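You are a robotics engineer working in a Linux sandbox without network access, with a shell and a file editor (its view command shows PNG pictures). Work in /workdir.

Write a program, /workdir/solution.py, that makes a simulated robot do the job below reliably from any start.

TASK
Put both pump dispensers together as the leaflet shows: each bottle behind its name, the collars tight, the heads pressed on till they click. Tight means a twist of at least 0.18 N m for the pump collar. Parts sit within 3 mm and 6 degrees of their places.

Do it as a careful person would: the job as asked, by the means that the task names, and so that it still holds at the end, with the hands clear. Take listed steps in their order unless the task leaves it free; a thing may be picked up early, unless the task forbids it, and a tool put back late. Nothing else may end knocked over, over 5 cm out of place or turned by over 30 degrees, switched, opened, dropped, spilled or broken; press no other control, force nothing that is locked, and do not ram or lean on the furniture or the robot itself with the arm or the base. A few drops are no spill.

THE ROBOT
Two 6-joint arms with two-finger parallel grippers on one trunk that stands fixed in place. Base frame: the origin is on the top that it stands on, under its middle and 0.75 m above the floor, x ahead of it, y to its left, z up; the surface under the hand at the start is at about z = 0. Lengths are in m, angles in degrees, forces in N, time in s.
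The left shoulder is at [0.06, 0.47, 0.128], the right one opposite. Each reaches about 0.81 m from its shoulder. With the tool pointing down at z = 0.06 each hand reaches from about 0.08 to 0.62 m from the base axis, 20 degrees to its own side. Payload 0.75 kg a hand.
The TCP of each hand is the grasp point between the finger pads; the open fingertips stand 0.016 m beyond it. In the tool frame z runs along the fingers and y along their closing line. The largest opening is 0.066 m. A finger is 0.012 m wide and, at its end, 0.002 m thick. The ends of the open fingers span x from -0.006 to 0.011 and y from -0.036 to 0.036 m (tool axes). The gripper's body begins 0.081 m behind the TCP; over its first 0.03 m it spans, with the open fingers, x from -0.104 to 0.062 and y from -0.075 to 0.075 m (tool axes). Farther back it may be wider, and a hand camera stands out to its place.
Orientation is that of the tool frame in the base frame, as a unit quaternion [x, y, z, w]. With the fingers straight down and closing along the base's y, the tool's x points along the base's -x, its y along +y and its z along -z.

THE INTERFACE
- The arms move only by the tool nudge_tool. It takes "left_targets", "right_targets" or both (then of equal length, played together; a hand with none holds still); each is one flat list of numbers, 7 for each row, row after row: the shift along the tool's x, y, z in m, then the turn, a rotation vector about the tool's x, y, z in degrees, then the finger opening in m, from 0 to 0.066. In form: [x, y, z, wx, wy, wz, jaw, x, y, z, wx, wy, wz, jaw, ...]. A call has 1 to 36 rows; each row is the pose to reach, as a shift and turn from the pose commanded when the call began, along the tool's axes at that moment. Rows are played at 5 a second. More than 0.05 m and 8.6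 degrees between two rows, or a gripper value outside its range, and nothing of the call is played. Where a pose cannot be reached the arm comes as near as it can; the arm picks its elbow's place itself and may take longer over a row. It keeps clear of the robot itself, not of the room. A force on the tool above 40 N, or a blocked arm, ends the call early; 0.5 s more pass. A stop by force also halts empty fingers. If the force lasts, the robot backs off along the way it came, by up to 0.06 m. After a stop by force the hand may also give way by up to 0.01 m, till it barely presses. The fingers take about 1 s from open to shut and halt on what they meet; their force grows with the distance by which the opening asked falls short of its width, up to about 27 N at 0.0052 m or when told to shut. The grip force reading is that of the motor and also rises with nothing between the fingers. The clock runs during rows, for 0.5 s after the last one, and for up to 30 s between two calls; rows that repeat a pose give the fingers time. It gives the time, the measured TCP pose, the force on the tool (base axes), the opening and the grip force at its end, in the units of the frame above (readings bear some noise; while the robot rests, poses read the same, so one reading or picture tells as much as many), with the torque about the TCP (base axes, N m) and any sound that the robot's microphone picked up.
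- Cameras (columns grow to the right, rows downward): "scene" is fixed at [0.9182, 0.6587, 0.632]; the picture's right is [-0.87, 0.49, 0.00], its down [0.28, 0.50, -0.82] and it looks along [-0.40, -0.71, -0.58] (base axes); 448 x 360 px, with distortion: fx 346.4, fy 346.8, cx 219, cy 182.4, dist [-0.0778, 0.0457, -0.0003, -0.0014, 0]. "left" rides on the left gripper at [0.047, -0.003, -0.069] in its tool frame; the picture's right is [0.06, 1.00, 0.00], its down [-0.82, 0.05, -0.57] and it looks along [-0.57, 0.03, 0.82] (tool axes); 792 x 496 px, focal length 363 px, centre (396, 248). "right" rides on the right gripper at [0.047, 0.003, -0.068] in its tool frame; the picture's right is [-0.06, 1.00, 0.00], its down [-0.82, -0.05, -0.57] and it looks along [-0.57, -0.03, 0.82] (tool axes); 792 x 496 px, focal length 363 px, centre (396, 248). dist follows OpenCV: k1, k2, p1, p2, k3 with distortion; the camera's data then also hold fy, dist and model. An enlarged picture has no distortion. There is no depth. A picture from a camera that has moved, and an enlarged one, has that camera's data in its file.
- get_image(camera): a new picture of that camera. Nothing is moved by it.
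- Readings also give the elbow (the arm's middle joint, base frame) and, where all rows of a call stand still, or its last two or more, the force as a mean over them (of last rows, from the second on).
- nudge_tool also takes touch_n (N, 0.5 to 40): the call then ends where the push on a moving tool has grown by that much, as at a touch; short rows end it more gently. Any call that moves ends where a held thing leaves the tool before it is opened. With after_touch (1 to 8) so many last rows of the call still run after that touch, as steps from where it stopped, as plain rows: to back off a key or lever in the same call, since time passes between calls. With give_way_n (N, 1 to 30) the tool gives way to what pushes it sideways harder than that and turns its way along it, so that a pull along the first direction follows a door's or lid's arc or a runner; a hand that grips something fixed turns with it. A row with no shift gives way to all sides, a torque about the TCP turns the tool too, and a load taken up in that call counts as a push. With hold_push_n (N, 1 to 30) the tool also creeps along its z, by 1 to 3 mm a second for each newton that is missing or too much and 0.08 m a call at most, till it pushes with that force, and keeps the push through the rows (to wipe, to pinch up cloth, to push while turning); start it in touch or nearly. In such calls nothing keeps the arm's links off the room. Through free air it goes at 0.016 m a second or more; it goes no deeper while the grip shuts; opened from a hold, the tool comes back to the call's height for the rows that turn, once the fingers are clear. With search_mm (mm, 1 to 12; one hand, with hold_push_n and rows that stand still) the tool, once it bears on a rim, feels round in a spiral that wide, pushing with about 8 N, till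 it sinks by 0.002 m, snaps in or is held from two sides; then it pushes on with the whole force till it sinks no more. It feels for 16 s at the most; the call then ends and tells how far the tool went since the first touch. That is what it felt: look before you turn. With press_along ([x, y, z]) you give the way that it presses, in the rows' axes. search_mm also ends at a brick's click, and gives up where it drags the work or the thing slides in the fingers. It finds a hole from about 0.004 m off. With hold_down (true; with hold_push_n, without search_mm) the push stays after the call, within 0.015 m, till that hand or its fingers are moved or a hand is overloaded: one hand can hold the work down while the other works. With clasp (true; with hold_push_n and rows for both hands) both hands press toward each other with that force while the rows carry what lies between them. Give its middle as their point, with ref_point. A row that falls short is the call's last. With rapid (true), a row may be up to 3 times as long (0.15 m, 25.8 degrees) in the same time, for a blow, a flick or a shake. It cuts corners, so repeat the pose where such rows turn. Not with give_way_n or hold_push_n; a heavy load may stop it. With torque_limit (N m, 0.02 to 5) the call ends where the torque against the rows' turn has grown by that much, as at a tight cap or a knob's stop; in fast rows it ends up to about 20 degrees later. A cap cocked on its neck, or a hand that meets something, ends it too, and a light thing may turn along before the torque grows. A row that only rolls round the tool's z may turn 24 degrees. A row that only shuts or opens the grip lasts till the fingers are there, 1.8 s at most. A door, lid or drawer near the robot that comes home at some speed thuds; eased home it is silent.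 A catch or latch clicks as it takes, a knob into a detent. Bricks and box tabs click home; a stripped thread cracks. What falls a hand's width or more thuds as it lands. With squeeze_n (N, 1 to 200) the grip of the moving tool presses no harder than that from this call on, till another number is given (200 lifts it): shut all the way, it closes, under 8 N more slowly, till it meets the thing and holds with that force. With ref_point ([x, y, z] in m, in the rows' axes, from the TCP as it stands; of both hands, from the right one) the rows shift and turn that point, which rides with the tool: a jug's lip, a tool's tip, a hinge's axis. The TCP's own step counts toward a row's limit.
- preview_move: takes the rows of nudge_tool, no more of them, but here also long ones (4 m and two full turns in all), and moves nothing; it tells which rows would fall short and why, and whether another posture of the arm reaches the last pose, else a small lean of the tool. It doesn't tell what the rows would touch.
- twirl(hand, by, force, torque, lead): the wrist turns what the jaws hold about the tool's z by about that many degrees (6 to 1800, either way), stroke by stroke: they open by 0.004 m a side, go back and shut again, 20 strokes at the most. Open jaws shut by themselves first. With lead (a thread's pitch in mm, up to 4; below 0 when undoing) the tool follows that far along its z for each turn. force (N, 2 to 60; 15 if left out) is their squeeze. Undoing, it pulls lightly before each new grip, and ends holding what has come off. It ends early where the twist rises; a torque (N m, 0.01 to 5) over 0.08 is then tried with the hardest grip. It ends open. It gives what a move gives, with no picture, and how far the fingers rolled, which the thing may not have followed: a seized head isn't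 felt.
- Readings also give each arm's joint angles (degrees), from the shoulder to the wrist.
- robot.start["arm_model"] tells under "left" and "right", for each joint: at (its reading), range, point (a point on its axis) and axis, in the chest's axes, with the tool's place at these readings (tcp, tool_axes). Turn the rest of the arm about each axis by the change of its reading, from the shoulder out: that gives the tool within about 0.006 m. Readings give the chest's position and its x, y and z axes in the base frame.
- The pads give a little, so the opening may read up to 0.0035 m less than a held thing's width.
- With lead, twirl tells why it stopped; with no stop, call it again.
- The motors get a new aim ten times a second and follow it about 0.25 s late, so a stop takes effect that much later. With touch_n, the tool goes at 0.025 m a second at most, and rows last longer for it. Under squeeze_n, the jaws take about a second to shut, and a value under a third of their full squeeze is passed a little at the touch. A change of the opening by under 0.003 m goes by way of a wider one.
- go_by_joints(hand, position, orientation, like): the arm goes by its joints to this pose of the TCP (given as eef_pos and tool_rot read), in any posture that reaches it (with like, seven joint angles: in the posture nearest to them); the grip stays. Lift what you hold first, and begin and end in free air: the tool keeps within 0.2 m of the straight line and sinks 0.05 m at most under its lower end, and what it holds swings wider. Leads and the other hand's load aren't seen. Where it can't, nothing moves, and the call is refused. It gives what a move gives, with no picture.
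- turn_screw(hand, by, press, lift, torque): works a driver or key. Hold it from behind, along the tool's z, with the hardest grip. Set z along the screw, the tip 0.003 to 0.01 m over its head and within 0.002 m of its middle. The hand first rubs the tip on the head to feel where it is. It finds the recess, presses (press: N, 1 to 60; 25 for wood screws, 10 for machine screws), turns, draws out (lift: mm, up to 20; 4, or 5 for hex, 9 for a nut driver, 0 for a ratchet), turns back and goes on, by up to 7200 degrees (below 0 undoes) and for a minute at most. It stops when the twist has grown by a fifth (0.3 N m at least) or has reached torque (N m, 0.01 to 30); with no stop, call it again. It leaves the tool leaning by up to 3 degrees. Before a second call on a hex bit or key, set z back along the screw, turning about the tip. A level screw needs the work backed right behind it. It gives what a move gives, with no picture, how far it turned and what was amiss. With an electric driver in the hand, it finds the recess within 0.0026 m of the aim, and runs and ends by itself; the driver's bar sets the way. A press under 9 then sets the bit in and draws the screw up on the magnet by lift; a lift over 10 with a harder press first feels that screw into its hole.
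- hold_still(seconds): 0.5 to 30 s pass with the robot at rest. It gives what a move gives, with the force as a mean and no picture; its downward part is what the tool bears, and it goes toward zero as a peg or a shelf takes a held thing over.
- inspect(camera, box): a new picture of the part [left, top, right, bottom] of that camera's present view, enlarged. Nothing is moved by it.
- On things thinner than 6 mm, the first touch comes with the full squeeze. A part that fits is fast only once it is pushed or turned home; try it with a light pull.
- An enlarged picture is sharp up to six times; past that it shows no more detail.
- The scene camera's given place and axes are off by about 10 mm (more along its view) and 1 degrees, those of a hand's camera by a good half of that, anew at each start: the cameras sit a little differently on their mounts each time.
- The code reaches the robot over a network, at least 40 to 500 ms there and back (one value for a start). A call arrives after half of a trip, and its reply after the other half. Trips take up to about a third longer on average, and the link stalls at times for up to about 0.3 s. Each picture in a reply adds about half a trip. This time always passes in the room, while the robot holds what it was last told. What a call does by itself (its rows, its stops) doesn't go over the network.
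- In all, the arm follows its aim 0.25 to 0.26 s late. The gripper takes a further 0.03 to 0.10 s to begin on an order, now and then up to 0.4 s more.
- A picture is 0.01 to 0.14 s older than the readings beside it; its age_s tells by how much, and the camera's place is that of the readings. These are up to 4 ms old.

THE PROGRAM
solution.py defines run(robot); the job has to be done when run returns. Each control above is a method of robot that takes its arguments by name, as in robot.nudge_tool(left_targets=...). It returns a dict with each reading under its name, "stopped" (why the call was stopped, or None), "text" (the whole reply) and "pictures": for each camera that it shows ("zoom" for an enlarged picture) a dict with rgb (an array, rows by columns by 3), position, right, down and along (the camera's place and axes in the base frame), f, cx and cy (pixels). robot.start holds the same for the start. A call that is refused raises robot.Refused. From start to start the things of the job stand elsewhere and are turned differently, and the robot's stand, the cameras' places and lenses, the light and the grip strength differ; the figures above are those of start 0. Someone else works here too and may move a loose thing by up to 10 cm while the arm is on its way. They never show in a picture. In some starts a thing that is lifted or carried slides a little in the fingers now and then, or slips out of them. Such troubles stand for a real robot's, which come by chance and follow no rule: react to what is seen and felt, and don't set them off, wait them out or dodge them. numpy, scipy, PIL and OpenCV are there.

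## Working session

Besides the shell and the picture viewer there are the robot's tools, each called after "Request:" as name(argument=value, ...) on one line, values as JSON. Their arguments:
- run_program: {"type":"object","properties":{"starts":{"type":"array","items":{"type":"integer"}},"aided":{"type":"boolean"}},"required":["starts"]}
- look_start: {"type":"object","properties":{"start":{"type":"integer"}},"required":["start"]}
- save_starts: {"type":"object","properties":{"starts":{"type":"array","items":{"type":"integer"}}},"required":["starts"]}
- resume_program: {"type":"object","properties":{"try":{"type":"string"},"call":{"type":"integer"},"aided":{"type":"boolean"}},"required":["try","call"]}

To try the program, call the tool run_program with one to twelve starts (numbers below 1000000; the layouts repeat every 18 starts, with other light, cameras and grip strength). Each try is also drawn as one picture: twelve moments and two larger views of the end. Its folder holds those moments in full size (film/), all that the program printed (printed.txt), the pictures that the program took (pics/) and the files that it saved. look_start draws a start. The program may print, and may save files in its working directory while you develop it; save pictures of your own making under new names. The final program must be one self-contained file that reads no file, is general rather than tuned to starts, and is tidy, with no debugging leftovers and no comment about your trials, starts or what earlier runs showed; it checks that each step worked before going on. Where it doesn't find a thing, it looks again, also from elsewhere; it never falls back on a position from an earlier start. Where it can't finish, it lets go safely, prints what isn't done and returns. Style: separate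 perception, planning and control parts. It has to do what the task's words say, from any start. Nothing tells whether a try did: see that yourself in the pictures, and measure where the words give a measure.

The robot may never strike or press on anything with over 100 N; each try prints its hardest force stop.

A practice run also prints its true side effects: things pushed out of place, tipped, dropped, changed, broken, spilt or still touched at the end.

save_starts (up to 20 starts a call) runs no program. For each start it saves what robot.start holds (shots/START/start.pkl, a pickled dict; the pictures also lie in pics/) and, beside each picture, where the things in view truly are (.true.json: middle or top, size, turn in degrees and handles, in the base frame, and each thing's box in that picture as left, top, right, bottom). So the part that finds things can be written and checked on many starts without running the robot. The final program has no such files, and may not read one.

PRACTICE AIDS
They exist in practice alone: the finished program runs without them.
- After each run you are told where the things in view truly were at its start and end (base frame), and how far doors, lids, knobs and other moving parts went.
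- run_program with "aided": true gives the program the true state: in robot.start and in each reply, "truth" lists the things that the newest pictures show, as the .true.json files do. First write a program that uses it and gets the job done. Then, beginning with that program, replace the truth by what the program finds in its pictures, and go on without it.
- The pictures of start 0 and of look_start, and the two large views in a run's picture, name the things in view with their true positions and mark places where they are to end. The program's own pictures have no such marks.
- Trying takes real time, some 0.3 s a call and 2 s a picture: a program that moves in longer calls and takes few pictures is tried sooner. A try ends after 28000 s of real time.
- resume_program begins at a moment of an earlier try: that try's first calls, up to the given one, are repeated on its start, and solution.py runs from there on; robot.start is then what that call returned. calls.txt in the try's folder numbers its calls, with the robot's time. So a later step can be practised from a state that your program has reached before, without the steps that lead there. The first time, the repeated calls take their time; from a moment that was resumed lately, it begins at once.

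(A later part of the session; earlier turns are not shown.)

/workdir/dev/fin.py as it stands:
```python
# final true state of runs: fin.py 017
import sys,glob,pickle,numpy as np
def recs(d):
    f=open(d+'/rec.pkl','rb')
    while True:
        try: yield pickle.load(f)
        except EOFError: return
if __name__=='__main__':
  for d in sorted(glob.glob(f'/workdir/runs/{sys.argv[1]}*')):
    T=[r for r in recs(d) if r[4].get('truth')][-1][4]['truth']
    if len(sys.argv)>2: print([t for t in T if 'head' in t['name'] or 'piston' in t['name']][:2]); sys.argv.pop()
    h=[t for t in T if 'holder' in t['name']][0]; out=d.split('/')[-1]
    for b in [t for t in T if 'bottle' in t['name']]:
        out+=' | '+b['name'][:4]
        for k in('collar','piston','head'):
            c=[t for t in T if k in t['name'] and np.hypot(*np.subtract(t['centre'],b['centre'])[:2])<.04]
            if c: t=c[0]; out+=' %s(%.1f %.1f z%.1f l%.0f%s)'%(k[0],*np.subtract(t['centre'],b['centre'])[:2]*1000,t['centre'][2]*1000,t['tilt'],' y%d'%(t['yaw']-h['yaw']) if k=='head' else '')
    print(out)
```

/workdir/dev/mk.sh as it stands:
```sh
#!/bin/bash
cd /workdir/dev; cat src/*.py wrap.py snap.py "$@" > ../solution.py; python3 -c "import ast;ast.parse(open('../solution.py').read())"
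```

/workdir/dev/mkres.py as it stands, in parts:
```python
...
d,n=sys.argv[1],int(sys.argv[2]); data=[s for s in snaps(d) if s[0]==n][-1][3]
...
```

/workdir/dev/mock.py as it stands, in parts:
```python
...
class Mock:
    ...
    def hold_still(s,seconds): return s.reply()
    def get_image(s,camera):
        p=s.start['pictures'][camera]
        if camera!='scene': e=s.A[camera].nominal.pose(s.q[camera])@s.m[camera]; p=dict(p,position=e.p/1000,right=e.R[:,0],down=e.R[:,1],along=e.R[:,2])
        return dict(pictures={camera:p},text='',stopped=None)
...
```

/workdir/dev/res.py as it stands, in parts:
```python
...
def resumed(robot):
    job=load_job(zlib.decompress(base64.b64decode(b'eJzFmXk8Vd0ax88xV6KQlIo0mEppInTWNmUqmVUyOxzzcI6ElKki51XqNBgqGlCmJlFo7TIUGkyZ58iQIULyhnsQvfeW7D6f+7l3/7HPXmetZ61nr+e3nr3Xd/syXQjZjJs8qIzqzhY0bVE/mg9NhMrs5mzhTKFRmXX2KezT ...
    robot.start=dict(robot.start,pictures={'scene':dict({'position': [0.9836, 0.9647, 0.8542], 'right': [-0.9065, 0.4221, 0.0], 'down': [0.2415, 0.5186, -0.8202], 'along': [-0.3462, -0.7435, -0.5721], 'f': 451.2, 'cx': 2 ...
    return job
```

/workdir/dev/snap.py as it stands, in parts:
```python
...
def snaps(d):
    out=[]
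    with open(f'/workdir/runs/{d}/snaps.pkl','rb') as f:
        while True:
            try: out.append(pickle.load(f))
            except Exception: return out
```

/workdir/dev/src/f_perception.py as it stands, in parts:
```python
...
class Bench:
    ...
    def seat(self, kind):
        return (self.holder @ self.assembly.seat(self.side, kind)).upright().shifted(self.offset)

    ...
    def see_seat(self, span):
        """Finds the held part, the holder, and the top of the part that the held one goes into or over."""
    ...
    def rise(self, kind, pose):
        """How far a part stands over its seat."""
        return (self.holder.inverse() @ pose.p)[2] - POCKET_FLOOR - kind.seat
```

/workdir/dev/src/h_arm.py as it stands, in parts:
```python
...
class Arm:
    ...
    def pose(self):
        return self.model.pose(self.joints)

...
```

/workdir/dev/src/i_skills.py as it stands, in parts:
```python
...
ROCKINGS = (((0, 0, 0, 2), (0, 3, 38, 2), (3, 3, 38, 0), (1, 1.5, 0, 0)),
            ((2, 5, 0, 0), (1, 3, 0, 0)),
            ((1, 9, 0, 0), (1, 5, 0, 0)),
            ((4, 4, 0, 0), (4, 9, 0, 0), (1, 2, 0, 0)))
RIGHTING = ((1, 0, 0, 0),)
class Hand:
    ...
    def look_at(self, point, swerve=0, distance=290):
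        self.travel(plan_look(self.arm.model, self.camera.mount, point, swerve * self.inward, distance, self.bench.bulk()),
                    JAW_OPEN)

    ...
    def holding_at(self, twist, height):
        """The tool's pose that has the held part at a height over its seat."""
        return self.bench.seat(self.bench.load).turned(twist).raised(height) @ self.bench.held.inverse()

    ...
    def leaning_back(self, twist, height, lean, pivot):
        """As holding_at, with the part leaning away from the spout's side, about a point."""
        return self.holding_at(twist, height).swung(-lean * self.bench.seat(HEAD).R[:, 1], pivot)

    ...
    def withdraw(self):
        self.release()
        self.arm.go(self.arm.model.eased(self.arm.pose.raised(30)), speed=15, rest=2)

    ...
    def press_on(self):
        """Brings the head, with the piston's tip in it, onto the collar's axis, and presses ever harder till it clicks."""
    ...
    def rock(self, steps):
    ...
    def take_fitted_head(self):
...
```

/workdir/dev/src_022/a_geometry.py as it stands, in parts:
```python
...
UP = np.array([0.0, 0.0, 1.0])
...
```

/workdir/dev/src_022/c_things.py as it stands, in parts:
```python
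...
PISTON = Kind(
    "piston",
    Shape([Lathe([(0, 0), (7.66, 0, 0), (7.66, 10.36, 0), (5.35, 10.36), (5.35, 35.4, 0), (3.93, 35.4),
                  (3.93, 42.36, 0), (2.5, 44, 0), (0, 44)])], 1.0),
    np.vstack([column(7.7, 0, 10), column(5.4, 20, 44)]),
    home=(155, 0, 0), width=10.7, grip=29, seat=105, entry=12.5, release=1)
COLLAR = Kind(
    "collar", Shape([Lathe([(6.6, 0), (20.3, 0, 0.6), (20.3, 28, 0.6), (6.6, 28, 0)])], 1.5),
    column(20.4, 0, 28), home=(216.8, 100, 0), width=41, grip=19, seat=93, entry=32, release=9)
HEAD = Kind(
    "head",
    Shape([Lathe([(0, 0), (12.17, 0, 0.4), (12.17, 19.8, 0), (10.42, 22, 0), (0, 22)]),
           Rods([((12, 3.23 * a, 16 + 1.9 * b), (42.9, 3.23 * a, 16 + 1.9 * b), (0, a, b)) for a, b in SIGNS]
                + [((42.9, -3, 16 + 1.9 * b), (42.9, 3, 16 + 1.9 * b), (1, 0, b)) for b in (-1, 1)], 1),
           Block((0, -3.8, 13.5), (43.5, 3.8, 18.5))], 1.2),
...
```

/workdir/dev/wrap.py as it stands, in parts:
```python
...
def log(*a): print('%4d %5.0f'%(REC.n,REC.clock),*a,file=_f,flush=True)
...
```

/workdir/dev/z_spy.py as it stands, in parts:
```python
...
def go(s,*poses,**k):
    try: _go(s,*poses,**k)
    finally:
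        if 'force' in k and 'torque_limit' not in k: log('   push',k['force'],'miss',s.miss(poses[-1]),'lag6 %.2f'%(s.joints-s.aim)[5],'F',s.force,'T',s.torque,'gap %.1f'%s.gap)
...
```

```bash
cd /workdir/dev; cat mkres.py; grep -n "heard" ../runs/023_start7[2-6]/log.txt | cut -c17-110; awk '/settle press_on/{c++} c==1' ../runs/023_start74/log.txt | head -14 | cut -c1-200; grep -B9 "TIPPED left" ../runs/023_start74/log.txt | cut -c1-250
```

```text
# mkres.py run n -> res.py with the snapshot after call n
import sys,base64,zlib,pickle; from snap import *; from util import load
d,n=sys.argv[1],int(sys.argv[2]); data=[s for s in snaps(d) if s[0]==n][-1][3]
st=load('/workdir/runs/'+d)[0][4]['pictures']['scene']
open('res.py','w').write('''
import base64,zlib
def resumed(robot):
    job=load_job(zlib.decompress(base64.b64decode(%r)),globals(),robot); JOBS.append(job); robot.n=%d
    robot.start=dict(robot.start,pictures={'scene':dict(%r,rgb=np.zeros((360,448,3),np.uint8))})
    return job
'''%(base64.b64encode(zlib.compress(data)),n+1,{k:(list(map(float,v)) if hasattr(v,'__len__') else v) for k,v in st.items() if k in('position','right','down','along','f','cx','cy')}))
t72/log.txt:353: 604  1019    >> ['heard: snap'] None
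t72/log.txt:386: 643  1070    >> ['heard: snap'] None
t73/log.txt:349: 601  1095    >> ['heard: snap'] None
t73/log.txt:382: 640  1153    >> ['heard: snap'] None
t74/log.txt:348: 623  1023    >> ['heard: snap'] None
t74/log.txt:380: 657  1070    >> ['heard: snap'] None
t75/log.txt:354: 646  1023    >> ['heard: snap'] None
t75/log.txt:392: 694  1094    >> ['heard: snap'] None
t76/log.txt:344: 583  1039    >> ['heard: snap'] None
t76/log.txt:377: 623  1095    >> ['heard: snap'] None
 622  1021 settle press_on 0  [ 0.23  0.23 -0.4  -0.06  0.1  -0.02]
 623  1023    >> ['heard: snap'] None
 623  1023    push [-0. -0. -7.] miss [ 0.31  2.39  2.79  0.36 -0.21  0.28] lag6 0.13 F [0.8 0.9 7.1] T [ 0.12 -0.12  0.01] gap 23.2
 624  1024    push [-0. -0. -1.] miss [-0.83 -1.31 -0.56 -0.1  -0.07 -0.06] lag6 0.18 F [2.2 3.  2.2] T [-0.15  0.08 -0.07] gap 23.2
 625  1024 see_held held head [456.9 -55.7 z152.2 y13.0 l0.2] sc 0.86 n 167 TRUE(477 -52 z153..175 y13 l0) at [ 3.19  0.04 13.62] gap 23.2 
 625  1024 locate see_holder holder (445.0 -12.8 -1.1 y12.9 l0.5) sc 0.44 n 386 TRUE(450 -13 z0..38 y13 l0) 
 625  1024 match_fitted guide collar [456.2 -55.2 z104.7 y12.9 l2.5] sc 0.57 n 150 TRUE(461 -55 z105..134 y-161 l1) 
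 626  1026    push [0. 0. 0.] miss [ 0.82  1.11  0.23  0.04 -0.06  0.02] lag6 0.05 F [ -8.3 -11.2  -4. ] T [ 0.09 -0.03  0.08] gap 23.2
 627  1028    push [0. 0. 0.] miss [ 0.37  0.41  0.84 -0.04 -0.23  0.09] lag6 -0.06 F [ 9.3 10.8  1.2] T [-0.12  0.13  0.03] gap 23.2
 628  1029    push [-0. -0. -3.] miss [-0.31  1.95  1.1   0.35  0.03  0.21] lag6 0.14 F [3.1 3.7 7.3] T [-0.11  0.14  0.04] gap 23.2
 629  1030    push [-0. -0. -1.] miss [ 0.23  2.    0.73  0.14 -0.    0.34] lag6 0.69 F [-7.8 -9.5 -2.4] T [ 0.07 -0.08 -0.06] gap 23.2
 630  1030 see_held held head [455.3 -56.8 z151.5 y12.5 l1.4] sc 0.87 n 167 TRUE(476 -53 z152..175 y13 l1) at [ 3.19  0.04 13.61] gap 23.2 
 630  1030 locate see_holder holder (444.7 -13.2 -0.7 y13.2 l0.4) sc 0.53 n 375 TRUE(450 -13 z0..38 y13 l0) 
 630  1030 match_fitted guide collar [456.0 -57.5 z104.1 y13.2 l1.3] sc 0.60 n 158 TRUE(461 -57 z105..133 y-161 l0) 
 934  1527 match_fitted guide collar [521.4 23.9 z104.7 y20.7 l0.6] sc 0.54 n 73 TRUE(515 23 z105..133 y-212 l0) 
 935  1530 settle take_fitted_head 0  [ 0.1  -0.44 -1.26  0.25  0.21  0.03]
 937  1532 see_held held head [520.3 25.3 z152.3 y21.5 l1.7] sc 0.77 n 121 TRUE(529 30 z152..175 y22 l2) at [ 2.62 -0.1  15.34] gap 23.5 
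 937  1532 locate see_holder holder (537.6 -18.7 -0.3 y20.6 l0.2) sc 0.64 n 288 TRUE(532 -20 z0..38 y21 l0) 
 937  1532 match_fitted guide collar [521.0 24.0 z104.9 y20.6 l1.4] sc 0.64 n 134 TRUE(515 23 z105..133 y-212 l0) 
 938  1534    push [-0. -0. -1.] miss [ 1.06  1.06 -0.73 -0.02 -0.13  0.09] lag6 -0.22 F [-11.9  11.   -4. ] T [-0.02 -0.08  0.07] gap 23.5
 944  1551 locate see_holder holder (537.0 -17.7 0.0 y20.5 l0.5) sc 0.55 n 685 TRUE(532 -20 z0..38 y21 l0) 1.0s
 944  1551 match_fitted guide collar [521.3 23.9 z105.2 y20.5 l0.6] sc 0.76 n 167 TRUE(516 22 z105..133 y-212 l0) 
 944  1551 match_fitted done head [520.4 24.7 z151.7 y21.6 l3.1] sc 0.73 n 223 TRUE(529 29 z150..175 y22 l3) 
 944  1551 TIPPED left [-1.82  1.25  0.02 -3.    0.66  1.13] c(516 22 z105..133 y-212 l0) s p(516 23 z116..161 y-191 l4) h(529 29 z150..175 y22 l3) HELD c(517 23 z105..134 y-212 l1) s p(519 23 z117..162 y-191 l5) h(536 30 z146..176 y21 l9)
```

```bash
cd /workdir/dev; grep "see_head" ../runs/023_start74/log.txt | sed 's/ c(.*) s(/ s(/' | cut -c1-190; grep -E "see_head|TIPPED" ../runs/023_start72/log.txt ../runs/022_start6[35]/log.txt ../runs/022_start54/log.txt -h| sed 's/ c([^)]*) s(/ s(/' | cut -c1-190 | head -22; python3 -c "
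from snap import *
print([(s[0],s[1][:30],s[2][0]) for s in snaps('023_start74') if 605<s[0]<627])"
```

```text
 695  1135 see_head right [ 2.64 -1.5   0.06  0.52  6.11 -0.8 ] s(547 -64 z91..117 y-158 l3) p(549 -63 z116..162 y-164 l8) h(567 -58 z147..176 y20 l6) 1.7s
 715  1164 see_head left [-1.33  1.35  0.01 -1.99 -1.97  2.18] s(547 -63 z91..117 y-157 l3) p(516 24 z116..161 y-190 l4) h(529 30 z151..175 y23 l2) 1.7s
 719  1173 see_head right [ 2.88 -1.22  0.09  0.3   7.12 -0.14] s(547 -63 z91..117 y-157 l3) p(549 -63 z116..162 y-163 l8) h(567 -58 z146..176 y20 l7) 1.6s
 738  1201 see_head left [-1.11  0.97  0.02 -2.26 -2.13  2.3 ] s(547 -63 z91..117 y-157 l3) p(516 24 z116..161 y-190 l4) h(529 30 z151..175 y23 l2) 1.5s
 753  1225 see_head right [ 3.03 -0.31  0.06  0.33  5.92 -0.62] s(547 -63 z91..117 y-157 l3) p(549 -63 z116..162 y-163 l8) h(567 -57 z147..175 y20 l6) 1.7s
 776  1258 see_head left [-0.94  0.47  0.   -0.66 -1.31  0.44] s(548 -63 z91..117 y-157 l4) p(515 23 z116..161 y-191 l3) h(529 29 z152..174 y21 l1) 1.7s
 780  1266 see_head right [ 2.8  -0.28  0.08 -0.59  6.78 -0.16] s(548 -63 z91..117 y-157 l4) p(550 -62 z116..162 y-163 l8) h(567 -56 z146..176 y21 l7) 1.7s
 800  1296 see_head left [-0.65  0.26  0.01 -0.94 -1.72  1.21] s(547 -63 z91..117 y-157 l3) p(515 23 z116..161 y-191 l3) h(529 29 z152..175 y22 l1) 1.7s
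 804  1304 see_head right [ 3.24  0.11  0.11 -1.66  7.9   0.07] s(547 -63 z91..117 y-157 l3) p(550 -62 z116..162 y-162 l9) h(568 -56 z145..176 y21 l8) 1.6s
 823  1333 see_head left [-0.72  0.24  0.01 -1.04 -1.61  1.  ] s(547 -63 z91..117 y-157 l3) p(515 23 z116..161 y-191 l3) h(529 29 z152..175 y22 l1) 1.6s
 827  1341 see_head right [ 2.6  -0.89  0.07 -0.16  6.29 -1.45] s(547 -63 z91..117 y-157 l3) p(549 -63 z116..162 y-164 l8) h(567 -57 z147..175 y19 l6) 1.2s
 843  1365 see_head left [-0.72  0.26  0.01 -1.16 -1.69  1.03] s(547 -63 z91..117 y-156 l3) p(515 23 z116..161 y-191 l3) h(529 29 z152..175 y22 l1) 1.2s
 847  1373 see_head right [ 3.26  0.36  0.05 -0.5   5.18 -0.49] s(547 -63 z91..117 y-156 l3) p(549 -63 z116..162 y-163 l8) h(567 -57 z148..175 y20 l5) 1.5s
 864  1400 see_head left [-1.29  0.83  0.01 -1.19 -1.7   0.94] s(547 -63 z92..117 y-156 l1) p(515 23 z116..161 y-191 l3) h(529 29 z151..175 y22 l1) 1.6s
 868  1408 see_head right [ 3.54  1.28  0.08 -2.6   6.45 -4.08] s(547 -63 z92..117 y-156 l1) p(550 -62 z116..162 y-166 l9) h(568 -56 z147..176 y17 l7) 1.6s
 884  1434 see_head left [-1.28  0.96  0.01 -1.22 -1.81  1.03] s(548 -63 z92..117 y-156 l0) p(515 23 z116..161 y-191 l3) h(529 29 z151..175 y22 l1) 1.6s
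 888  1442 see_head right [ 2.65  1.32  0.06 -2.95  5.07  0.78] s(548 -63 z92..117 y-156 l0) p(549 -62 z116..162 y-162 l6) h(566 -55 z148..176 y22 l6) 1.7s
 906  1470 see_head left [-1.2   0.74  0.01 -1.3  -1.77  1.11] s(548 -63 z92..117 y-155 l1) p(515 23 z116..161 y-191 l3) h(529 29 z151..175 y22 l1) 1.6s
 910  1478 see_head right [ 0.07 -0.35  0.    0.42  0.59 -0.05] s(548 -63 z92..117 y-155 l1) p(548 -63 z117..161 y-163 l1) h(563 -57 z151..174 y21 l1) 1.4s
 914  1486 see_head left [-1.16  0.75  0.01 -1.44 -1.85  1.02] s(548 -63 z92..117 y-155 l1) p(515 23 z116..161 y-191 l3) h(529 29 z151..175 y22 l1) 1.6s
 668  1110 see_head right [-2.    0.57  0.01 -2.16 -1.78  0.98] s(450 -58 z91..117 y-143 l4) p(449 -57 z116..161 y-98 l4) h(464 -56 z151..176 y0 l3) 1.2s
 685  1134 see_head left [-0.32 -0.04  0.01 -1.47 -1.66 -1.97] s(453 36 z91..117 y-197 l2) p(452 36 z116..161 y-123 l2) h(467 35 z152..175 y-3 l1) 1.9s
 689  1143 see_head right [-1.94  0.64  0.01 -1.42 -1.76  1.79] s(450 -57 z91..117 y-143 l4) p(449 -56 z116..161 y-98 l4) h(464 -55 z151..176 y1 l2) 1.8s
 693  1152 see_head left [-0.25 -0.1   0.01 -1.43 -1.68 -1.92] s(453 36 z91..117 y-197 l2) p(452 36 z116..161 y-123 l2) h(467 35 z152..175 y-3 l1) 1.6s
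 709  1184 TIPPED right [ 2.93  1.22  0.09 -0.56  7.33  0.33] s(450 -57 z91..117 y-144 l4) p(452 -56 z116..162 y-99 l7) h(470 -55 z147..176 y-1 l7) HELD c(450 -56 z105..133 y-164 l0) s(450 -
 724  1217 TIPPED left [-0.28  0.34  0.03 -1.37  3.91 -0.2 ] s(450 -57 z91..117 y-144 l4) p(452 36 z117..161 y-121 l0) h(468 36 z148..175 y-1 l5) HELD c(454 36 z105..134 y-211 l1) s(450 -57 
 639  1131 see_head right [-0.13  1.78  0.02 -3.01 -0.52  0.8 ] s(434 -42 z91..117 y-155 l3) p(434 -41 z116..161 y-94 l3) h(450 -42 z151..175 y-7 l3) 1.6s
 658  1161 see_head left [ 2.79 -1.67  0.07  2.85  5.55  0.74] s(447 49 z91..117 y-199 l3) p(449 48 z116..162 y-215 l8) h(450 -43 z152..175 y-8 l2) 1.6s
 682  1197 see_head right [-0.18  1.59  0.01 -1.59 -0.69 -0.14] s(434 -42 z91..117 y-155 l3) p(434 -41 z116..161 y-94 l3) h(450 -43 z151..175 y-8 l2) 1.9s
 686  1206 see_head left [ 2.81 -1.7   0.07  2.4   5.78 -1.04] s(446 49 z91..117 y-199 l3) p(448 48 z116..162 y-217 l8) h(450 -43 z151..175 y-8 l2) 1.8s
 702  1233 see_head right [-0.31  1.55  0.01 -1.69 -0.59 -0.1 ] s(434 -42 z91..117 y-155 l3) p(434 -41 z116..161 y-94 l3) h(450 -42 z151..175 y-8 l2) 1.7s
 706  1242 see_head left [ 1.25 -0.51  0.01  1.1   2.3   0.32] s(446 49 z91..117 y-199 l3) p(447 48 z116..161 y-215 l4) h(450 -42 z151..175 y-8 l2) 1.7s
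 661  1091 see_head right [ 1.99  0.16  0.05 -1.58  5.43  0.99] s(549 5 z91..117 y-208 l3) p(558 -86 z116..162 y-101 l6) h(576 -84 z147..175 y5 l6) 1.6s
 681  1120 see_head left [ 1.3   1.46  0.03 -0.73  3.95 -2.7 ] s(549 5 z91..117 y-208 l3) p(550 5 z116..161 y-191 l4) h(568 5 z149..175 y2 l4) 1.9s
 703  1152 see_head right [ 2.15  0.41  0.05 -0.61  5.49  0.68] s(550 5 z91..117 y-208 l3) p(558 -86 z116..162 y-101 l5) h(576 -84 z148..175 y5 l6) 1.7s
 723  1181 see_head left [1.11 1.72 0.02 0.45 3.3  2.36] s(550 5 z91..117 y-208 l3) p(551 5 z116..161 y-186 l4) h(568 7 z149..175 y7 l3) 1.8s
 746  1213 see_head right [ 2.47  0.09  0.05 -2.01  4.94 -0.18] s(549 5 z91..117 y-208 l3) p(558 -86 z116..162 y-102 l6) h(576 -85 z148..175 y4 l5) 1.6s
 768  1245 see_head left [ 1.24  1.4   0.02 -0.21  3.58  1.48] s(549 5 z91..117 y-208 l3) p(550 5 z116..161 y-187 l4) h(567 7 z149..175 y6 l4) 1.4s
 785  1271 see_head right [ 2.46  0.21  0.07 -1.98  6.19 -0.41] s(549 5 z91..117 y-208 l3) p(557 -86 z116..162 y-103 l5) h(575 -85 z147..176 y4 l7) 1.7s
 804  1300 see_head left [ 0.89  1.63  0.03 -0.32  4.25 -1.09] s(549 5 z91..117 y-208 l3) p(550 5 z116..161 y-189 l4) h(568 6 z148..175 y3 l4) 1.7s
 825  1331 see_head right [ 2.3   0.11  0.07 -2.39  5.85  0.54] s(549 5 z91..117 y-207 l3) p(558 -86 z116..162 y-101 l5) h(576 -84 z147..176 y5 l6) 1.7s
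 845  1360 see_head left [ 1.59  1.02  0.01 -0.33  2.84  0.66] s(549 5 z91..117 y-207 l3) p(550 5 z116..161 y-188 l4) h(567 6 z150..175 y5 l3) 1.7s
[(606, 'park', 'l'), (608, '<genexpr>/v/see_part/reach_for', 'r'), (610, '<genexpr>/v/see_part/reach_for', 'r'), (616, '<genexpr>/v/see_held/see_seat', 'r'), (618, '<genexpr>/v/see_held/see_seat', 'r'), (621, '<genexpr>/v/see_held/see_seat', 'r'), (624, '<genexpr>/v/see_held/see_seat', 'r')]
```

```bash
cd /workdir/dev; python3 mkres.py 023_start74 621; cp res.py res74.py; cat > x_base.py <<'EOF'
def begin(robot,side='right'):
    global job,H,O,A,B
    job=resumed(robot); H=job.hands[side]; O=job.hands['left' if side=='right' else 'right']; A,B=H.arm,H.bench
    for h in job.hands.values(): h.bench.lost=set()
def M(tag):
    T={}
    for cam in(O.side,H.side):
        REC.get_image(camera=cam); T.update({(t['name'],round(t['centre'][1],2)):t for t in REC.truth})
        p=B.seat(HEAD).p; near={t['name'].split()[1]:t for t in T.values() if 'board' not in t['name'] and ' ' in t['name'] and np.hypot(*(np.array(t['centre'][:2])*1000-p[:2]))<35}
        if 'spring' in near: break
    c=np.array(near['collar']['centre'])
    log('M',tag,' '.join('%s(%d %d z%d..%d l%d)'%(k[0],*np.rint((near[k]['centre']-c*(k!='collar'))[:2]*1000),*np.rint(np.array(near[k]['foot_top_z'])*1000),near[k]['tilt']) for k in('collar','spring','piston','head') if k in near),'F',A.force)
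def watch(): O.look_at(B.seat(COLLAR)@(UP*COLLAR.height),distance=330)
def lean(height,deg,push,rest=2,pivot=0,**k): A.go(H.leaning_back(0,height,deg,B.seat(PISTON).p+UP*pivot),speed=3,force=-push*UP,rest=rest,**k)
EOF
cat > x_a.py <<'EOF'
def main(robot):
    begin(robot); watch(); M('before')
    H.press_on(); M('pressed')
    H.rock(ROCKINGS[0]); M('rocked'); H.withdraw(); M('free'); REC.hold_still(seconds=20); M('20s')
    H.take_fitted_head(); B.see_seat(3); h=B.rise(HEAD,A.pose@B.held); M('gripped')
    for push in(3,8,14):
        lean(h,4,push,rest=10,pivot=-25); M('lean4 push%d'%push)
    lean(h,3,1,pivot=-25); M('ease'); H.withdraw(); M('free'); REC.hold_still(seconds=20); M('20s')
EOF
./mk.sh z_spy.py res74.py x_base.py x_a.py; grep -B12 -A6 "TROUBLE the collar is not" ../runs/023_start69/log.txt | cut -c1-170; sed -n 620,624p ../runs/023_start74/calls.txt | cut -c1-100
```

```text
 572   942 TROUBLE a move was stopped (stopped in row 3 (right hand): the torque grew by the amount asked; the commanded pose is now the measured one)
 575   946 match_fitted done collar [461.8 -48.7 z105.3 y7.9 l0.5] sc 0.67 n 168 TRUE(452 -48 z105..133 y-162 l0) 
 577   951 plan_grip left collar tilt 28 swerve 0 
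 579   954 locate see_part collar [661.0 242.9 z7.9 y18.4 l0.1] sc 0.07 n 175 TRUE(673 187 z0..42 y16 l157) 
 581   957 locate search_part collar [677.1 186.6 z-1.8 y18.5 l0.8] sc 0.29 n 192 TRUE(673 187 z0..42 y16 l157) 
 583   961 locate search_part collar [668.8 186.7 z7.2 y18.4 l0.5] sc 0.26 n 192 TRUE(673 187 z0..42 y16 l157) 
 585   966 locate search_part collar [674.8 188.8 z0.7 y18.4 l1.1] sc 0.52 n 192 TRUE(673 187 z0..42 y16 l157) 
 587   969 locate see_part collar [675.8 187.2 z-0.4 y18.4 l2.2] sc 0.29 n 190 TRUE(673 187 z0..42 y16 l157) 
 589   972 locate search_part collar [676.9 186.2 z-1.0 y18.7 l1.7] sc 0.29 n 187 TRUE(673 187 z0..42 y16 l157) 
 591   975 locate search_part collar [541.3 307.7 z7.9 y18.4 l0.1] sc 0.46 n 54 TRUE(673 187 z0..42 y16 l157) 
 593   978 locate see_part collar [531.8 316.4 z8.0 y18.4 l0.2] sc 0.08 n 134 TRUE(673 187 z0..42 y16 l157) 
 595   982 locate search_part collar [673.3 189.1 z3.2 y18.4 l0.5] sc 0.28 n 192 TRUE(673 187 z0..42 y16 l157) 
 595   982 TROUBLE the collar is not to be seen
 598   987 plan_grip left collar tilt 16 swerve 0 
 600   990 locate see_part collar [550.1 314.2 z8.1 y18.4 l0.1] sc 0.11 n 119 TRUE(673 187 z0..42 y16 l157) 
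 602   993 locate search_part collar [681.0 183.4 z0.4 y18.3 l0.2] sc 0.31 n 192 TRUE(673 187 z0..42 y16 l157) 
 604   997 locate search_part collar [502.9 307.2 z4.8 y17.8 l2.8] sc 0.48 n 124 TRUE(673 187 z0..42 y16 l157) 
 606  1000 locate see_part collar [506.1 305.7 z8.0 y17.8 l0.3] sc 0.34 n 134 TRUE(673 187 z0..42 y16 l157) 
 608  1005 locate search_part collar [506.3 287.4 z9.5 y17.8 l0.1] sc 0.60 n 69 TRUE(673 187 z0..42 y16 l157) 
620 1020.6 s nudge_tool
621 1020.7 s get_image
622 1023.2 s nudge_tool
623 1024.2 s nudge_tool
624 1024.3 s get_image
```

```bash
cd /workdir/dev; cat > hist.py <<'EOF'
import sys; d,name=sys.argv[1:3]; sys.argv=['x']
from fin import recs
import numpy as np
last=[]; clock=0
for n,tag,nm,kw,r in recs('/workdir/runs/'+d):
    clock=r.get('clock',clock)
    for t in r.get('truth') or []:
        if name in t['name'] and 'board' not in t['name']:
            v=np.array(list(np.array(t['centre'])*1000)+[t['tilt']])
            if not any(np.abs(v-u).max()<4 for u in last): last.append(v); print(n,round(clock),v)
EOF
python3 hist.py 023_start69 collar; grep -B14 -A3 -E "TROUBLE the (seal|spring)" ../runs/023_start69/log.txt | cut -c1-190
```

```text
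0 0 [ 673. -246.   22.    0.]
0 0 [663. 253.  22.   0.]
277 440 [673. 187.  21. 157.]
423 662 [450. -45. 194.   1.]
425 665 [451. -46. 175.   0.]
431 672 [453. -47. 156.   0.]
441 685 [452. -47. 128.   0.]
490 785 [452. -48. 124.   0.]
497 799 [446. -48. 125.   4.]
546 898 [452. -48. 120.   0.]
679 1122 [583. -84. 119.   0.]
 144   234 match_fitted done seal [462.0 -48.8 z110.8 y7.4 l1.1] sc 0.81 n 197 TRUE(452 -48 z110..120 y-160 l0) 
 146   239 plan_grip left seal tilt 22 swerve 0 
 148   242 locate see_part seal [448.4 182.3 z8.1 y18.4 l0.8] sc 0.80 n 201 TRUE(447 182 z8..18 y-162 l0) 
 150   244 locate see_part seal [448.2 182.4 z8.0 y18.4 l0.8] sc 0.80 n 211 TRUE(447 182 z8..18 y-162 l0) 
 151   246 settle reach_for 1  [-0.28 -0.65  0.42 -0.15 -0.24 -0.14]
 155   252 see_held held seal [440.3 41.1 z136.0 y1.8 l4.6] sc 0.72 n 180 TRUE(438 41 z134..148 y-173 l5) at [ 1.58 -0.12 12.04] gap 31.3 
 155   252 locate see_holder holder (447.3 -0.6 2.1 y8.3 l0.3) sc 0.60 n 288 TRUE(446 -2 z0..38 y8 l0) 
 155   252 match_fitted guide bottle [442.1 44.0 z11.9 y7.3 l0.7] sc 0.73 n 207 TRUE(441 44 z12..116 y8 l0) 
 157   255 see_held held seal [443.2 43.9 z122.1 y8.0 l0.2] sc 0.73 n 178 TRUE(442 44 z122..132 y-167 l0) at [ 1.57 -0.09 12.06] gap 31.3 
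 157   255 locate see_holder holder (448.0 -1.6 0.1 y8.3 l0.5) sc 0.50 n 325 TRUE(446 -2 z0..38 y8 l0) 
 157   255 match_fitted guide bottle [442.0 44.0 z11.9 y8.1 l0.7] sc 0.71 n 217 TRUE(441 44 z12..116 y8 l0) 
 158   257 settle centre 1  [ 0.02  0.42  0.39 -0.24 -0.44  0.35]
 160   262    push [-0.  -0.  -1.5] miss [ 0.09  0.71 -4.11  0.3   0.53  0.34] lag6 0.27 F [ 4.4 -4.4  1.7] T [ 0.05 -0.16 -0.05] gap 31.3
 161   265    push [-0.  -0.  -1.5] miss [ 1.17  1.68 -4.09  0.46  0.44  0.45] lag6 0.34 F [ 7.4 -7.8  3.8] T [ 0.11  0.07 -0.07] gap 31.3
 162   266 TROUBLE the seal does not go in
 166   274 see_held held seal [443.0 42.7 z138.9 y-2.2 l0.6] sc 0.71 n 178 TRUE(441 43 z139..149 y-177 l0) at [ 1.61 -0.12 11.99] gap 31.3 
 166   274 locate see_holder holder (447.3 -2.5 -0.4 y7.9 l0.4) sc 0.62 n 301 TRUE(446 -2 z0..38 y8 l0) 
 166   274 match_fitted guide bottle [441.8 42.4 z11.0 y8.6 l0.5] sc 0.63 n 179 TRUE(440 43 z12..116 y9 l0) 
--
 315   496 locate see_part spring [582.4 220.9 z6.9 y58.3 l0.5] sc 0.53 n 168 TRUE(580 221 z8..33 y-173 l0) 
 317   498 locate see_part spring [581.5 221.1 z7.9 y57.3 l0.2] sc 0.49 n 188 TRUE(580 221 z8..33 y-173 l0) 
 319   501 settle reach_for 2  [ 0.34  0.13 -0.38 -0.14 -0.01  0.17]
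 323   508 see_held held spring [446.3 39.4 z143.9 y17.6 l6.2] sc 0.51 n 175 TRUE(441 44 z150..175 y-208 l0) at [-1.17 -0.11 21.1 ] gap 13.3 
 323   508 locate see_holder holder (447.4 -2.4 -0.3 y8.1 l0.5) sc 0.68 n 358 TRUE(446 -2 z0..38 y8 l0) 
 323   508 match_fitted guide barrel [440.8 44.1 z22.0 y8.1 l1.6] sc 0.77 n 177 TRUE(440 44 z22..129 y-185 l0) 
 325   511 see_held held spring [444.5 43.1 z123.7 y18.0 l1.2] sc 0.44 n 178 TRUE(438 48 z129..156 y-208 l6) at [-1.2  -0.23 21.92] gap 13.3 
 325   511 locate see_holder holder (447.5 -2.1 0.0 y8.0 l0.5) sc 0.64 n 290 TRUE(446 -2 z0..38 y8 l0) 
 325   511 match_fitted guide barrel [442.3 43.4 z21.7 y8.0 l1.0] sc 0.70 n 109 TRUE(440 43 z22..129 y-185 l0) 
 330   517 settle centre 5  [ 0.18 -0.42 -0.18  0.31 -0.02  0.09]
 331   519 lower 31.0 None [-0.32  0.52 -0.94  0.21  0.01  0.03] 
 331   519 settle centre 0  [-0.32  0.52 -0.94  0.21  0.01  0.03]
 333   523    push [-0.  -0.  -1.5] miss [-0.49  0.4  -4.51  0.33  0.23 -0.01] lag6 0.35 F [ 7.3 -6.1  3.9] T [ 0.08  0.09 -0.05] gap 13.3
 334   526    push [-0.  -0.  -1.5] miss [-2.12  0.01 -4.85  0.32  0.39  0.1 ] lag6 0.65 F [ 7.3 -7.8  4. ] T [ 0.04  0.06 -0.07] gap 13.3
 335   528 TROUBLE the spring does not go in
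 339   536 see_held held spring [440.0 44.1 z149.4 y19.0 l1.0] sc 0.37 n 176 TRUE(434 49 z155..180 y-207 l0) at [-0.6  -0.13 20.73] gap 13.3 
 339   536 locate see_holder holder (447.6 -2.4 -0.6 y7.9 l0.4) sc 0.70 n 358 TRUE(446 -2 z0..38 y8 l0) 
 339   536 match_fitted guide barrel [441.3 43.9 z21.8 y7.9 l1.3] sc 0.78 n 178 TRUE(440 43 z22..129 y-185 l0) 
```

Request:
resume_program(try="023_start74", call=621, aided=true)

```text
start 74: the program ran to its end; ended at 1121 s after 56 calls; force stops 0; side effects: none; picture: runs/024_start74/film.png
truly, at the start (base frame, m): dispenser holder middle [0.558, -0.02, 0.019], turned 123.0 degrees; soap bottle middle [0.452, -0.347, 0.06], turned 100.0 degrees; neck seal middle [0.425, -0.25, 0.013], turned -80.0 degrees; pump barrel middle [0.536, -0.332, 0.062], turned -80.0 degrees; valve ball middle [0.494, -0.238, 0.027], turned -80.0 degrees; pump spring middle [0.568, -0.225, 0.021], turned -80.0 degrees; pump piston middle [0.605, -0.32, 0.03], turned -80.0 degrees; hand rub bottle middle [0.442, 0.315, 0.06], turned 93.0 degrees; neck seal middle [0.438, 0.215, 0.013], turned -87.0 degrees; pump barrel middle [0.527, 0.32, 0.062], turned -87.0 degrees; pump spring middle [0.583, 0.223, 0.021], turned -87.0 degrees; pump piston middle [0.597, 0.324, 0.03], turned -87.0 degrees; pump collar middle [0.649, -0.211, 0.022], turned -80.0 degrees; pump head middle [0.678, -0.307, 0.019], turned 100.0 degrees; pump collar middle [0.665, 0.228, 0.022], turned -87.0 degrees; pump head middle [0.671, 0.328, 0.019], turned 93.0 degrees
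truly, at the end (base frame, m): dispenser holder middle [0.45, -0.013, 0.019], turned 103.0 degrees; soap bottle middle [0.46, -0.058, 0.064], turned 103.0 degrees; pump piston middle [0.462, -0.059, 0.139], turned -79.0 degrees; hand rub bottle middle [0.439, 0.032, 0.064], turned 103.0 degrees; pump piston middle [0.439, 0.032, 0.139], turned -110.0 degrees; pump collar middle [0.46, -0.058, 0.119], turned -71.0 degrees; pump head middle [0.48, -0.055, 0.161], turned 104.0 degrees; pump collar middle [0.439, 0.032, 0.119], turned -130.0 degrees; pump head middle [0.671, 0.328, 0.019], turned 93.0 degrees; dispenser leaflet middle [0.199, -0.015, 0.133], turned 93.0 degrees; soap pump board middle [0.547, -0.28, 0.042], turned 100.0 degrees; hand rub pump board middle [0.55, 0.271, 0.042], turned 93.0 degrees
```

```bash
cd /workdir/dev; grep -E " M |push|heard|TROUBLE|Error" ../runs/024_start74/log.txt | cut -c1-170; sed -n '/TROUBLE the spring/,+22p' ../runs/023_start69/log.txt | tail -19 | cut -c1-170; ls ../runs/023_start69/v032[0-9]* ../runs/023_start69/v06[01]*
```

```text
 624  1024 M before c(460 -58 z105..133 l0) s(0 0 z91..117 l3) p(0 0 z116..161 l3) h(16 3 z158..180 l0) F [-0.9 -0.3  3.1]
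 638  1039    >> ['heard: snap'] None
 638  1039    push [-0. -0. -7.] miss [ 1.75  2.48  2.53  0.55 -0.14  0.08] lag6 0.09 F [ 5.5  3.8 10. ] T [ 0.04 -0.01  0.08] gap 23.2
 639  1040    push [-0. -0. -1.] miss [ 2.17  2.29  0.03  0.32 -0.42  0.17] lag6 0.43 F [-8.5 -9.2 -3.4] T [ 0.08 -0.1  -0.06] gap 23.2
 640  1040 M pressed c(459 -58 z105..133 l1) s(-1 -1 z92..117 l2) p(-1 -1 z117..161 l2) h(15 2 z152..175 l1) F [-8.5 -9.2 -3.4]
 642  1042    push [0. 0. 0.] miss [ 0.8   1.63  1.89  0.22 -0.41  0.26] lag6 0.05 F [ 2.5  1.3 -2.4] T [ 0.1  -0.02  0.11] gap 23.2
 643  1044    push [0. 0. 0.] miss [ 1.18  1.54  0.09  0.18 -0.09  0.25] lag6 0.20 F [ 9.  10.4  2.3] T [-0.05  0.06  0.02] gap 23.2
 644  1045    push [-0. -0. -3.] miss [ 1.17  1.7   0.25  0.22 -0.34  0.24] lag6 0.45 F [-4.1 -5.7  0. ] T [ 0.08 -0.07 -0.08] gap 23.2
 645  1046    push [-0. -0. -1.] miss [ 2.28  2.29 -0.18  0.33 -0.29  0.04] lag6 0.35 F [-7.8 -7.8 -3.9] T [ 0.1  -0.03 -0.07] gap 23.2
 652  1052 M rocked c(458 -58 z105..134 l1) s(-1 -1 z92..117 l2) p(-2 -1 z117..161 l1) h(13 2 z152..175 l1) F [-7.1 -8.6 -1.8]
 655  1055 M free c(460 -58 z105..133 l0) s(-1 0 z91..117 l3) p(2 0 z116..162 l9) h(21 4 z145..176 l9) F [-7.9 -9.7 -4.4]
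 657  1076 M 20s c(460 -58 z105..133 l0) s(-1 0 z91..117 l3) p(2 0 z116..162 l9) h(21 4 z145..176 l9) F [-7.9 -9.7 -4.4]
 665  1085 M gripped c(460 -58 z105..133 l0) s(0 0 z91..117 l3) p(2 0 z116..162 l8) h(20 5 z145..176 l9) F [2.6 3.7 2.7]
 666  1089    push [-0. -0. -3.] miss [-0.71  1.81 -0.18  0.21 -0.05  0.02] lag6 -0.36 F [6.6 6.2 3. ] T [-0.08  0.03  0.08] gap 23.5
 667  1089 M lean4 push3 c(459 -58 z105..133 l1) s(-1 -1 z91..117 l2) p(-2 -1 z116..162 l4) h(12 1 z152..177 l4) F [6.6 6.2 3. ]
 668  1092    push [-0. -0. -8.] miss [-1.29  1.83  0.74  0.41  0.05  0.1 ] lag6 -0.17 F [-2.5 -4.1  8.3] T [ 0.15 -0.19  0.05] gap 23.5
 669  1092 M lean4 push8 c(459 -58 z105..133 l0) s(0 -1 z91..117 l3) p(-1 -1 z116..161 l4) h(13 1 z151..177 l4) F [-2.5 -4.1  8.3]
 670  1095    push [ -0.  -0. -14.] miss [ 2.06  4.57  0.52  0.63 -0.25  0.08] lag6 -0.08 F [ 5.9  6.5 11.8] T [ 0.17 -0.24  0.09] gap 23.5
 671  1095 M lean4 push14 c(457 -59 z105..134 l2) s(0 -1 z92..117 l2) p(-2 -2 z116..162 l8) h(11 0 z151..178 l5) F [ 5.9  6.5 11.8]
 672  1097    push [-0. -0. -1.] miss [-0.44  2.59  0.45  0.19 -0.14  0.06] lag6 0.07 F [-6.2 -7.1  0.2] T [ 0.08 -0.09 -0.06] gap 23.5
 673  1097 M ease c(460 -58 z105..133 l0) s(-1 -1 z91..117 l2) p(-1 -1 z116..162 l5) h(13 1 z151..177 l4) F [-6.2 -7.1  0.2]
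 676  1100 M free c(460 -58 z105..133 l0) s(0 -1 z91..117 l3) p(2 -1 z116..162 l8) h(20 3 z146..175 l7) F [-0.5  0.2 -4.7]
 678  1121 M 20s c(460 -58 z105..133 l0) s(0 -1 z91..117 l3) p(2 -1 z116..162 l8) h(20 3 z146..175 l7) F [-0.5  0.2 -4.7]
 341   538 see_held held spring [440.1 46.7 z135.0 y17.8 l5.2] sc 0.44 n 167 TRUE(437 49 z136..161 y-208 l1) at [ 0.28  0.06 15.03] gap 13.3 
 341   538 locate see_holder holder (447.6 -2.8 -0.3 y8.1 l0.5) sc 0.65 n 330 TRUE(446 -2 z0..38 y8 l0) 
 341   538 match_fitted guide barrel [440.8 43.7 z22.1 y8.0 l1.7] sc 0.75 n 147 TRUE(440 43 z22..129 y-185 l0) 
 346   545 settle centre 5  [-0.09  0.3   0.08 -0.09  0.14 -0.49]
 347   546 lower 31.0 None [-1.53  2.56 -1.78  0.33  0.56  0.08] 
 348   547 settle centre 1  [ 0.07 -0.61 -0.39 -0.52  0.03 -0.06]
 350   552    push [-0.  -0.  -1.5] miss [-0.39  0.97  1.43 -0.08  0.04  0.11] lag6 -0.02 F [ 7.6 -7.6  0.6] T [ 0.11  0.05 -0.05] gap 13.3
 350   552 lower 26.5 None [-0.4   0.94  1.43 -0.08  0.04  0.11] 
 353   555 settle prop_spring 3  [-0.04 -0.2   0.96 -0.53  0.12  0.14]
 357   562 plan_grip right piston tilt 16 swerve 15 
 359   565 locate see_part piston [617.1 -343.5 z7.8 y-2.0 l0.5] sc 0.70 n 186 TRUE(607 -343 z8..52 y-182 l0) 
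 361   567 locate see_part piston [616.9 -343.6 z8.1 y-2.0 l0.5] sc 0.75 n 176 TRUE(607 -343 z8..52 y-182 l0) 
 367   575 settle reach_for 6  [ 0.56 -0.21 -0.12 -0.16 -0.05 -0.04]
 371   583 see_held held piston [460.2 -44.3 z151.4 y18.8 l3.3] sc 0.68 n 154 TRUE(450 -44 z151..195 y-162 l2) at [ 1.34 -0.05 12.92] gap 10.1 
 371   583 locate see_holder holder (455.8 -2.5 -0.0 y8.1 l0.3) sc 0.72 n 474 TRUE(446 -2 z0..38 y8 l0) 
 371   583 match_fitted guide barrel [462.8 -46.3 z22.2 y8.1 l1.0] sc 0.77 n 164 TRUE(453 -47 z22..129 y-155 l0) 
 373   585 see_held held piston [461.2 -46.3 z134.3 y18.4 l0.3] sc 0.70 n 154 TRUE(451 -46 z134..178 y-163 l1) at [ 1.56 -0.09 12.63] gap 10.1 
 373   585 locate see_holder holder (455.3 -3.0 0.2 y8.0 l0.4) sc 0.69 n 453 TRUE(446 -2 z0..38 y8 l0) 
 373   585 match_fitted guide barrel [462.4 -47.0 z22.4 y8.0 l0.6] sc 0.72 n 115 TRUE(453 -47 z22..129 y-155 l0) 
../runs/023_start69/v0322_guide_barrel.jpg
../runs/023_start69/v0322_held_spring.jpg
../runs/023_start69/v0322_see_holder_holder.jpg
../runs/023_start69/v0324_guide_barrel.jpg
../runs/023_start69/v0324_held_spring.jpg
../runs/023_start69/v0324_see_holder_holder.jpg
../runs/023_start69/v0601_search_part_collar.jpg
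../runs/023_start69/v0603_search_part_collar.jpg
../runs/023_start69/v0605_see_part_collar.jpg
../runs/023_start69/v0607_search_part_collar.jpg
../runs/023_start69/v0609_see_part_collar.jpg
../runs/023_start69/v0611_see_part_collar.jpg
../runs/023_start69/v0613_see_part_collar.jpg
```

```bash
cd /workdir/dev; cat sp.py; python3 sp.py 023 | cut -c1-220
```

```text
import sys; run=sys.argv[1]; sys.argv=['x']
from fin import recs
import glob,numpy as np
for d in sorted(glob.glob(f'/workdir/runs/{run}*')):
    out={'r':[], 'l':[]}
    for r in recs(d):
        T=r[4].get('truth') or []
        for t in T:
            if ('spring' in t['name'] and .09<t['centre'][2]<.11 or 'piston' in t['name'] and .13<t['centre'][2]<.14) and abs(t['centre'][1])<.1:
                s='r' if t['centre'][1]<-.005 else 'l'; e=(t['name'][5],int(t['yaw']) if 'spr' in t['name'] else 0,t['tilt'])
                prev=[x for x in out[s] if x[0]==e[0]]
                if not prev or prev[-1]!=e: out[s].append(e)
    for s in 'rl': print(d[-2:],s,' '.join('S%d/%d'%e[1:] if e[0]=='s' else 'p%d'%e[2] for e in out[s][:14]))
66 r S-60/2 p2 S-56/3 p3 S-58/3 S-57/3 S-58/3 S-59/3 S-58/1 S-57/3 S-59/3 S-57/3 S-59/3 S-59/2
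66 l S-112/3 p3 S-113/3 S-114/3 S-115/3 S-113/3 S-114/3 S-114/2 p2 S-113/2 S-114/1 p1 S-114/2 p2
67 r S-59/0 S-57/0 p0 S-57/2 p2 S-58/2 S-58/1 p1 S-57/0 p0 S-57/1 p1 S-57/2 p2
67 l S-121/4 S-121/3 p3 S-121/4 p4 S-124/3 p3 S-125/4 p4 S-126/4 S-126/3 p3 S-124/4 p4
68 r S-63/1 p1 S-59/1 S-61/1 S-59/1 S-58/1 S-59/1 S-58/2 p2 S-59/1 p1 S-57/1 S-55/1 S-55/2
68 l S-122/2 S-122/1 p1 S-122/3 p3 S-124/3 S-123/5 S-123/3 p8 S-122/3 p3 S-124/3 S-125/3 p2
69 r S-71/3 p3 S-74/3 S-76/3 S-75/3 S-74/3 S-72/5 S-72/3 S-72/4 p4 S-72/3 p3 S-72/4 p4
69 l S-118/2 p2 p3
70 r S-71/1 S-72/1 p1 S-72/0 p0 S-73/0 S-74/0 S-73/0 S-73/1 p1 S-73/2 p2 S-73/3 p3
70 l S-118/4 S-118/3 p3 S-117/3 S-117/4 p4 S-118/4 S-115/3 p3 S-117/3 S-118/3 S-117/3 S-118/3 S-117/3
71 r S-62/0 S-63/0 S-63/1 p1 S-63/3 p3 S-64/3 S-65/3 S-64/3 S-63/4 p4 S-64/4 S-63/4 S-64/4
71 l S-119/3 p3 p0 p1 p2 p3 p1 p2 p3
72 r S-57/4 p4 S-54/4 S-56/4 S-56/5 p5 S-54/7 S-53/5 S-55/5 S-56/4 p4 S-55/5 p5 S-55/4
72 l S-112/3 S-111/3 p3 S-111/2 p1 S-112/1 S-111/1 S-110/1 S-109/1 S-110/1 S-108/1 S-107/1 S-107/2 p2
73 r S-61/3 p3 p4 p3 p4 p3 p4 p7 p3
73 l S-115/2 S-115/3 p3 S-118/2 p2 S-120/2 S-120/3 p3 S-120/5 S-120/3 p8 S-122/3 p4 S-120/3
74 r S-69/3 S-68/3 p3 S-69/3 S-72/3 S-73/3 S-74/2 p2 S-73/3 S-74/1 p1 S-75/1 S-74/1 S-73/1
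74 l S-131/3 p3 S-127/2 p2 S-128/2 S-127/2 S-128/2 S-129/2 S-129/3 p3 S-130/3 S-131/3 S-131/2 p1
75 r S-65/2 S-66/2 p2 S-68/2 S-69/2 S-69/1 p1 S-68/1 S-69/2 p2 S-68/2 S-67/1 p1 S-67/2
75 l S-121/2 p2 S-123/1 p1 S-124/2 p2 S-123/1 p1 S-124/2 p2 S-122/2 S-120/4 S-121/2 p8
76 r S-69/2 p2 S-74/2 S-75/2 S-75/3 p3 S-74/2 p2 S-73/4 p4 S-71/3 p3 S-73/3 S-72/4
76 l S-118/1 S-114/1 p1 S-113/1 S-111/2 p2 S-112/2 S-113/2 S-113/1 p1 S-112/2 p2 S-111/3 p3
77 r S-63/2 S-62/2 p2 S-61/2 S-62/3 p3 S-63/3 S-61/2 S-62/3 S-64/3 S-62/3 S-63/3 S-64/3 S-63/3
77 l S-122/3 S-122/2 p2 S-121/2 S-120/2 S-122/2 S-122/1 p1 S-122/2 p2 S-122/1 p1 S-123/1 S-122/1
```

```bash
cd /workdir/dev; cat > x_a.py <<'EOF'
def main(robot):
    begin(robot); watch(); M('before')
    H.press_on(); M('pressed')
    H.rock(RIGHTING); H.withdraw(); M('free')
    for k in range(3):
        H.take_fitted_head(); B.see_seat(3); h=B.rise(HEAD,A.pose@B.held); M('gripped')
        A.go(H.holding_at(0,h),speed=3)
        for i in range(2):
            A.go(H.holding_at(0 if i==0 else 45,h+4),speed=3,rest=0)
            A.go(*[H.holding_at(t,h+4) for t in np.arange(0 if i==0 else 45,-46,-5)]); M('back')
            A.go(*[H.holding_at(t,h-1) for t in np.r_[-45,np.arange(-45,46,5)]],force=-2*UP); M('turned')
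        A.go(*[H.holding_at(t,h+4) for t in np.r_[45,np.arange(45,-1,-5)]]); M('home')
        A.go(H.holding_at(0,h),force=-UP)
        H.rock(RIGHTING); M('set'); H.withdraw(); M('free'); REC.hold_still(seconds=15); M('15s')
EOF
./mk.sh z_spy.py res74.py x_base.py x_a.py
```

```text
(no output)
```

Request:
resume_program(try="023_start74", call=621, aided=true)

```text
start 74: the program ran to its end; ended at 1225 s after 151 calls; force stops 0; side effects: none; picture: runs/025_start74/film.png
truly, at the start (base frame, m): dispenser holder middle [0.558, -0.02, 0.019], turned 123.0 degrees; soap bottle middle [0.452, -0.347, 0.06], turned 100.0 degrees; neck seal middle [0.425, -0.25, 0.013], turned -80.0 degrees; pump barrel middle [0.536, -0.332, 0.062], turned -80.0 degrees; valve ball middle [0.494, -0.238, 0.027], turned -80.0 degrees; pump spring middle [0.568, -0.225, 0.021], turned -80.0 degrees; pump piston middle [0.605, -0.32, 0.03], turned -80.0 degrees; hand rub bottle middle [0.442, 0.315, 0.06], turned 93.0 degrees; neck seal middle [0.438, 0.215, 0.013], turned -87.0 degrees; pump barrel middle [0.527, 0.32, 0.062], turned -87.0 degrees; pump spring middle [0.583, 0.223, 0.021], turned -87.0 degrees; pump piston middle [0.597, 0.324, 0.03], turned -87.0 degrees; pump collar middle [0.649, -0.211, 0.022], turned -80.0 degrees; pump head middle [0.678, -0.307, 0.019], turned 100.0 degrees; pump collar middle [0.665, 0.228, 0.022], turned -87.0 degrees; pump head middle [0.671, 0.328, 0.019], turned 93.0 degrees
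truly, at the end (base frame, m): dispenser holder middle [0.45, -0.013, 0.019], turned 103.0 degrees; soap bottle middle [0.46, -0.058, 0.064], turned 103.0 degrees; pump piston middle [0.461, -0.057, 0.139], turned -84.0 degrees; hand rub bottle middle [0.439, 0.032, 0.064], turned 103.0 degrees; pump piston middle [0.439, 0.032, 0.139], turned -110.0 degrees; pump collar middle [0.46, -0.058, 0.119], turned -72.0 degrees; pump head middle [0.477, -0.052, 0.162], turned 102.0 degrees; pump collar middle [0.439, 0.032, 0.119], turned -130.0 degrees; pump head middle [0.671, 0.328, 0.019], turned 93.0 degrees; dispenser leaflet middle [0.199, -0.015, 0.133], turned 93.0 degrees; soap pump board middle [0.547, -0.28, 0.042], turned 100.0 degrees; hand rub pump board middle [0.55, 0.271, 0.042], turned 93.0 degrees
```

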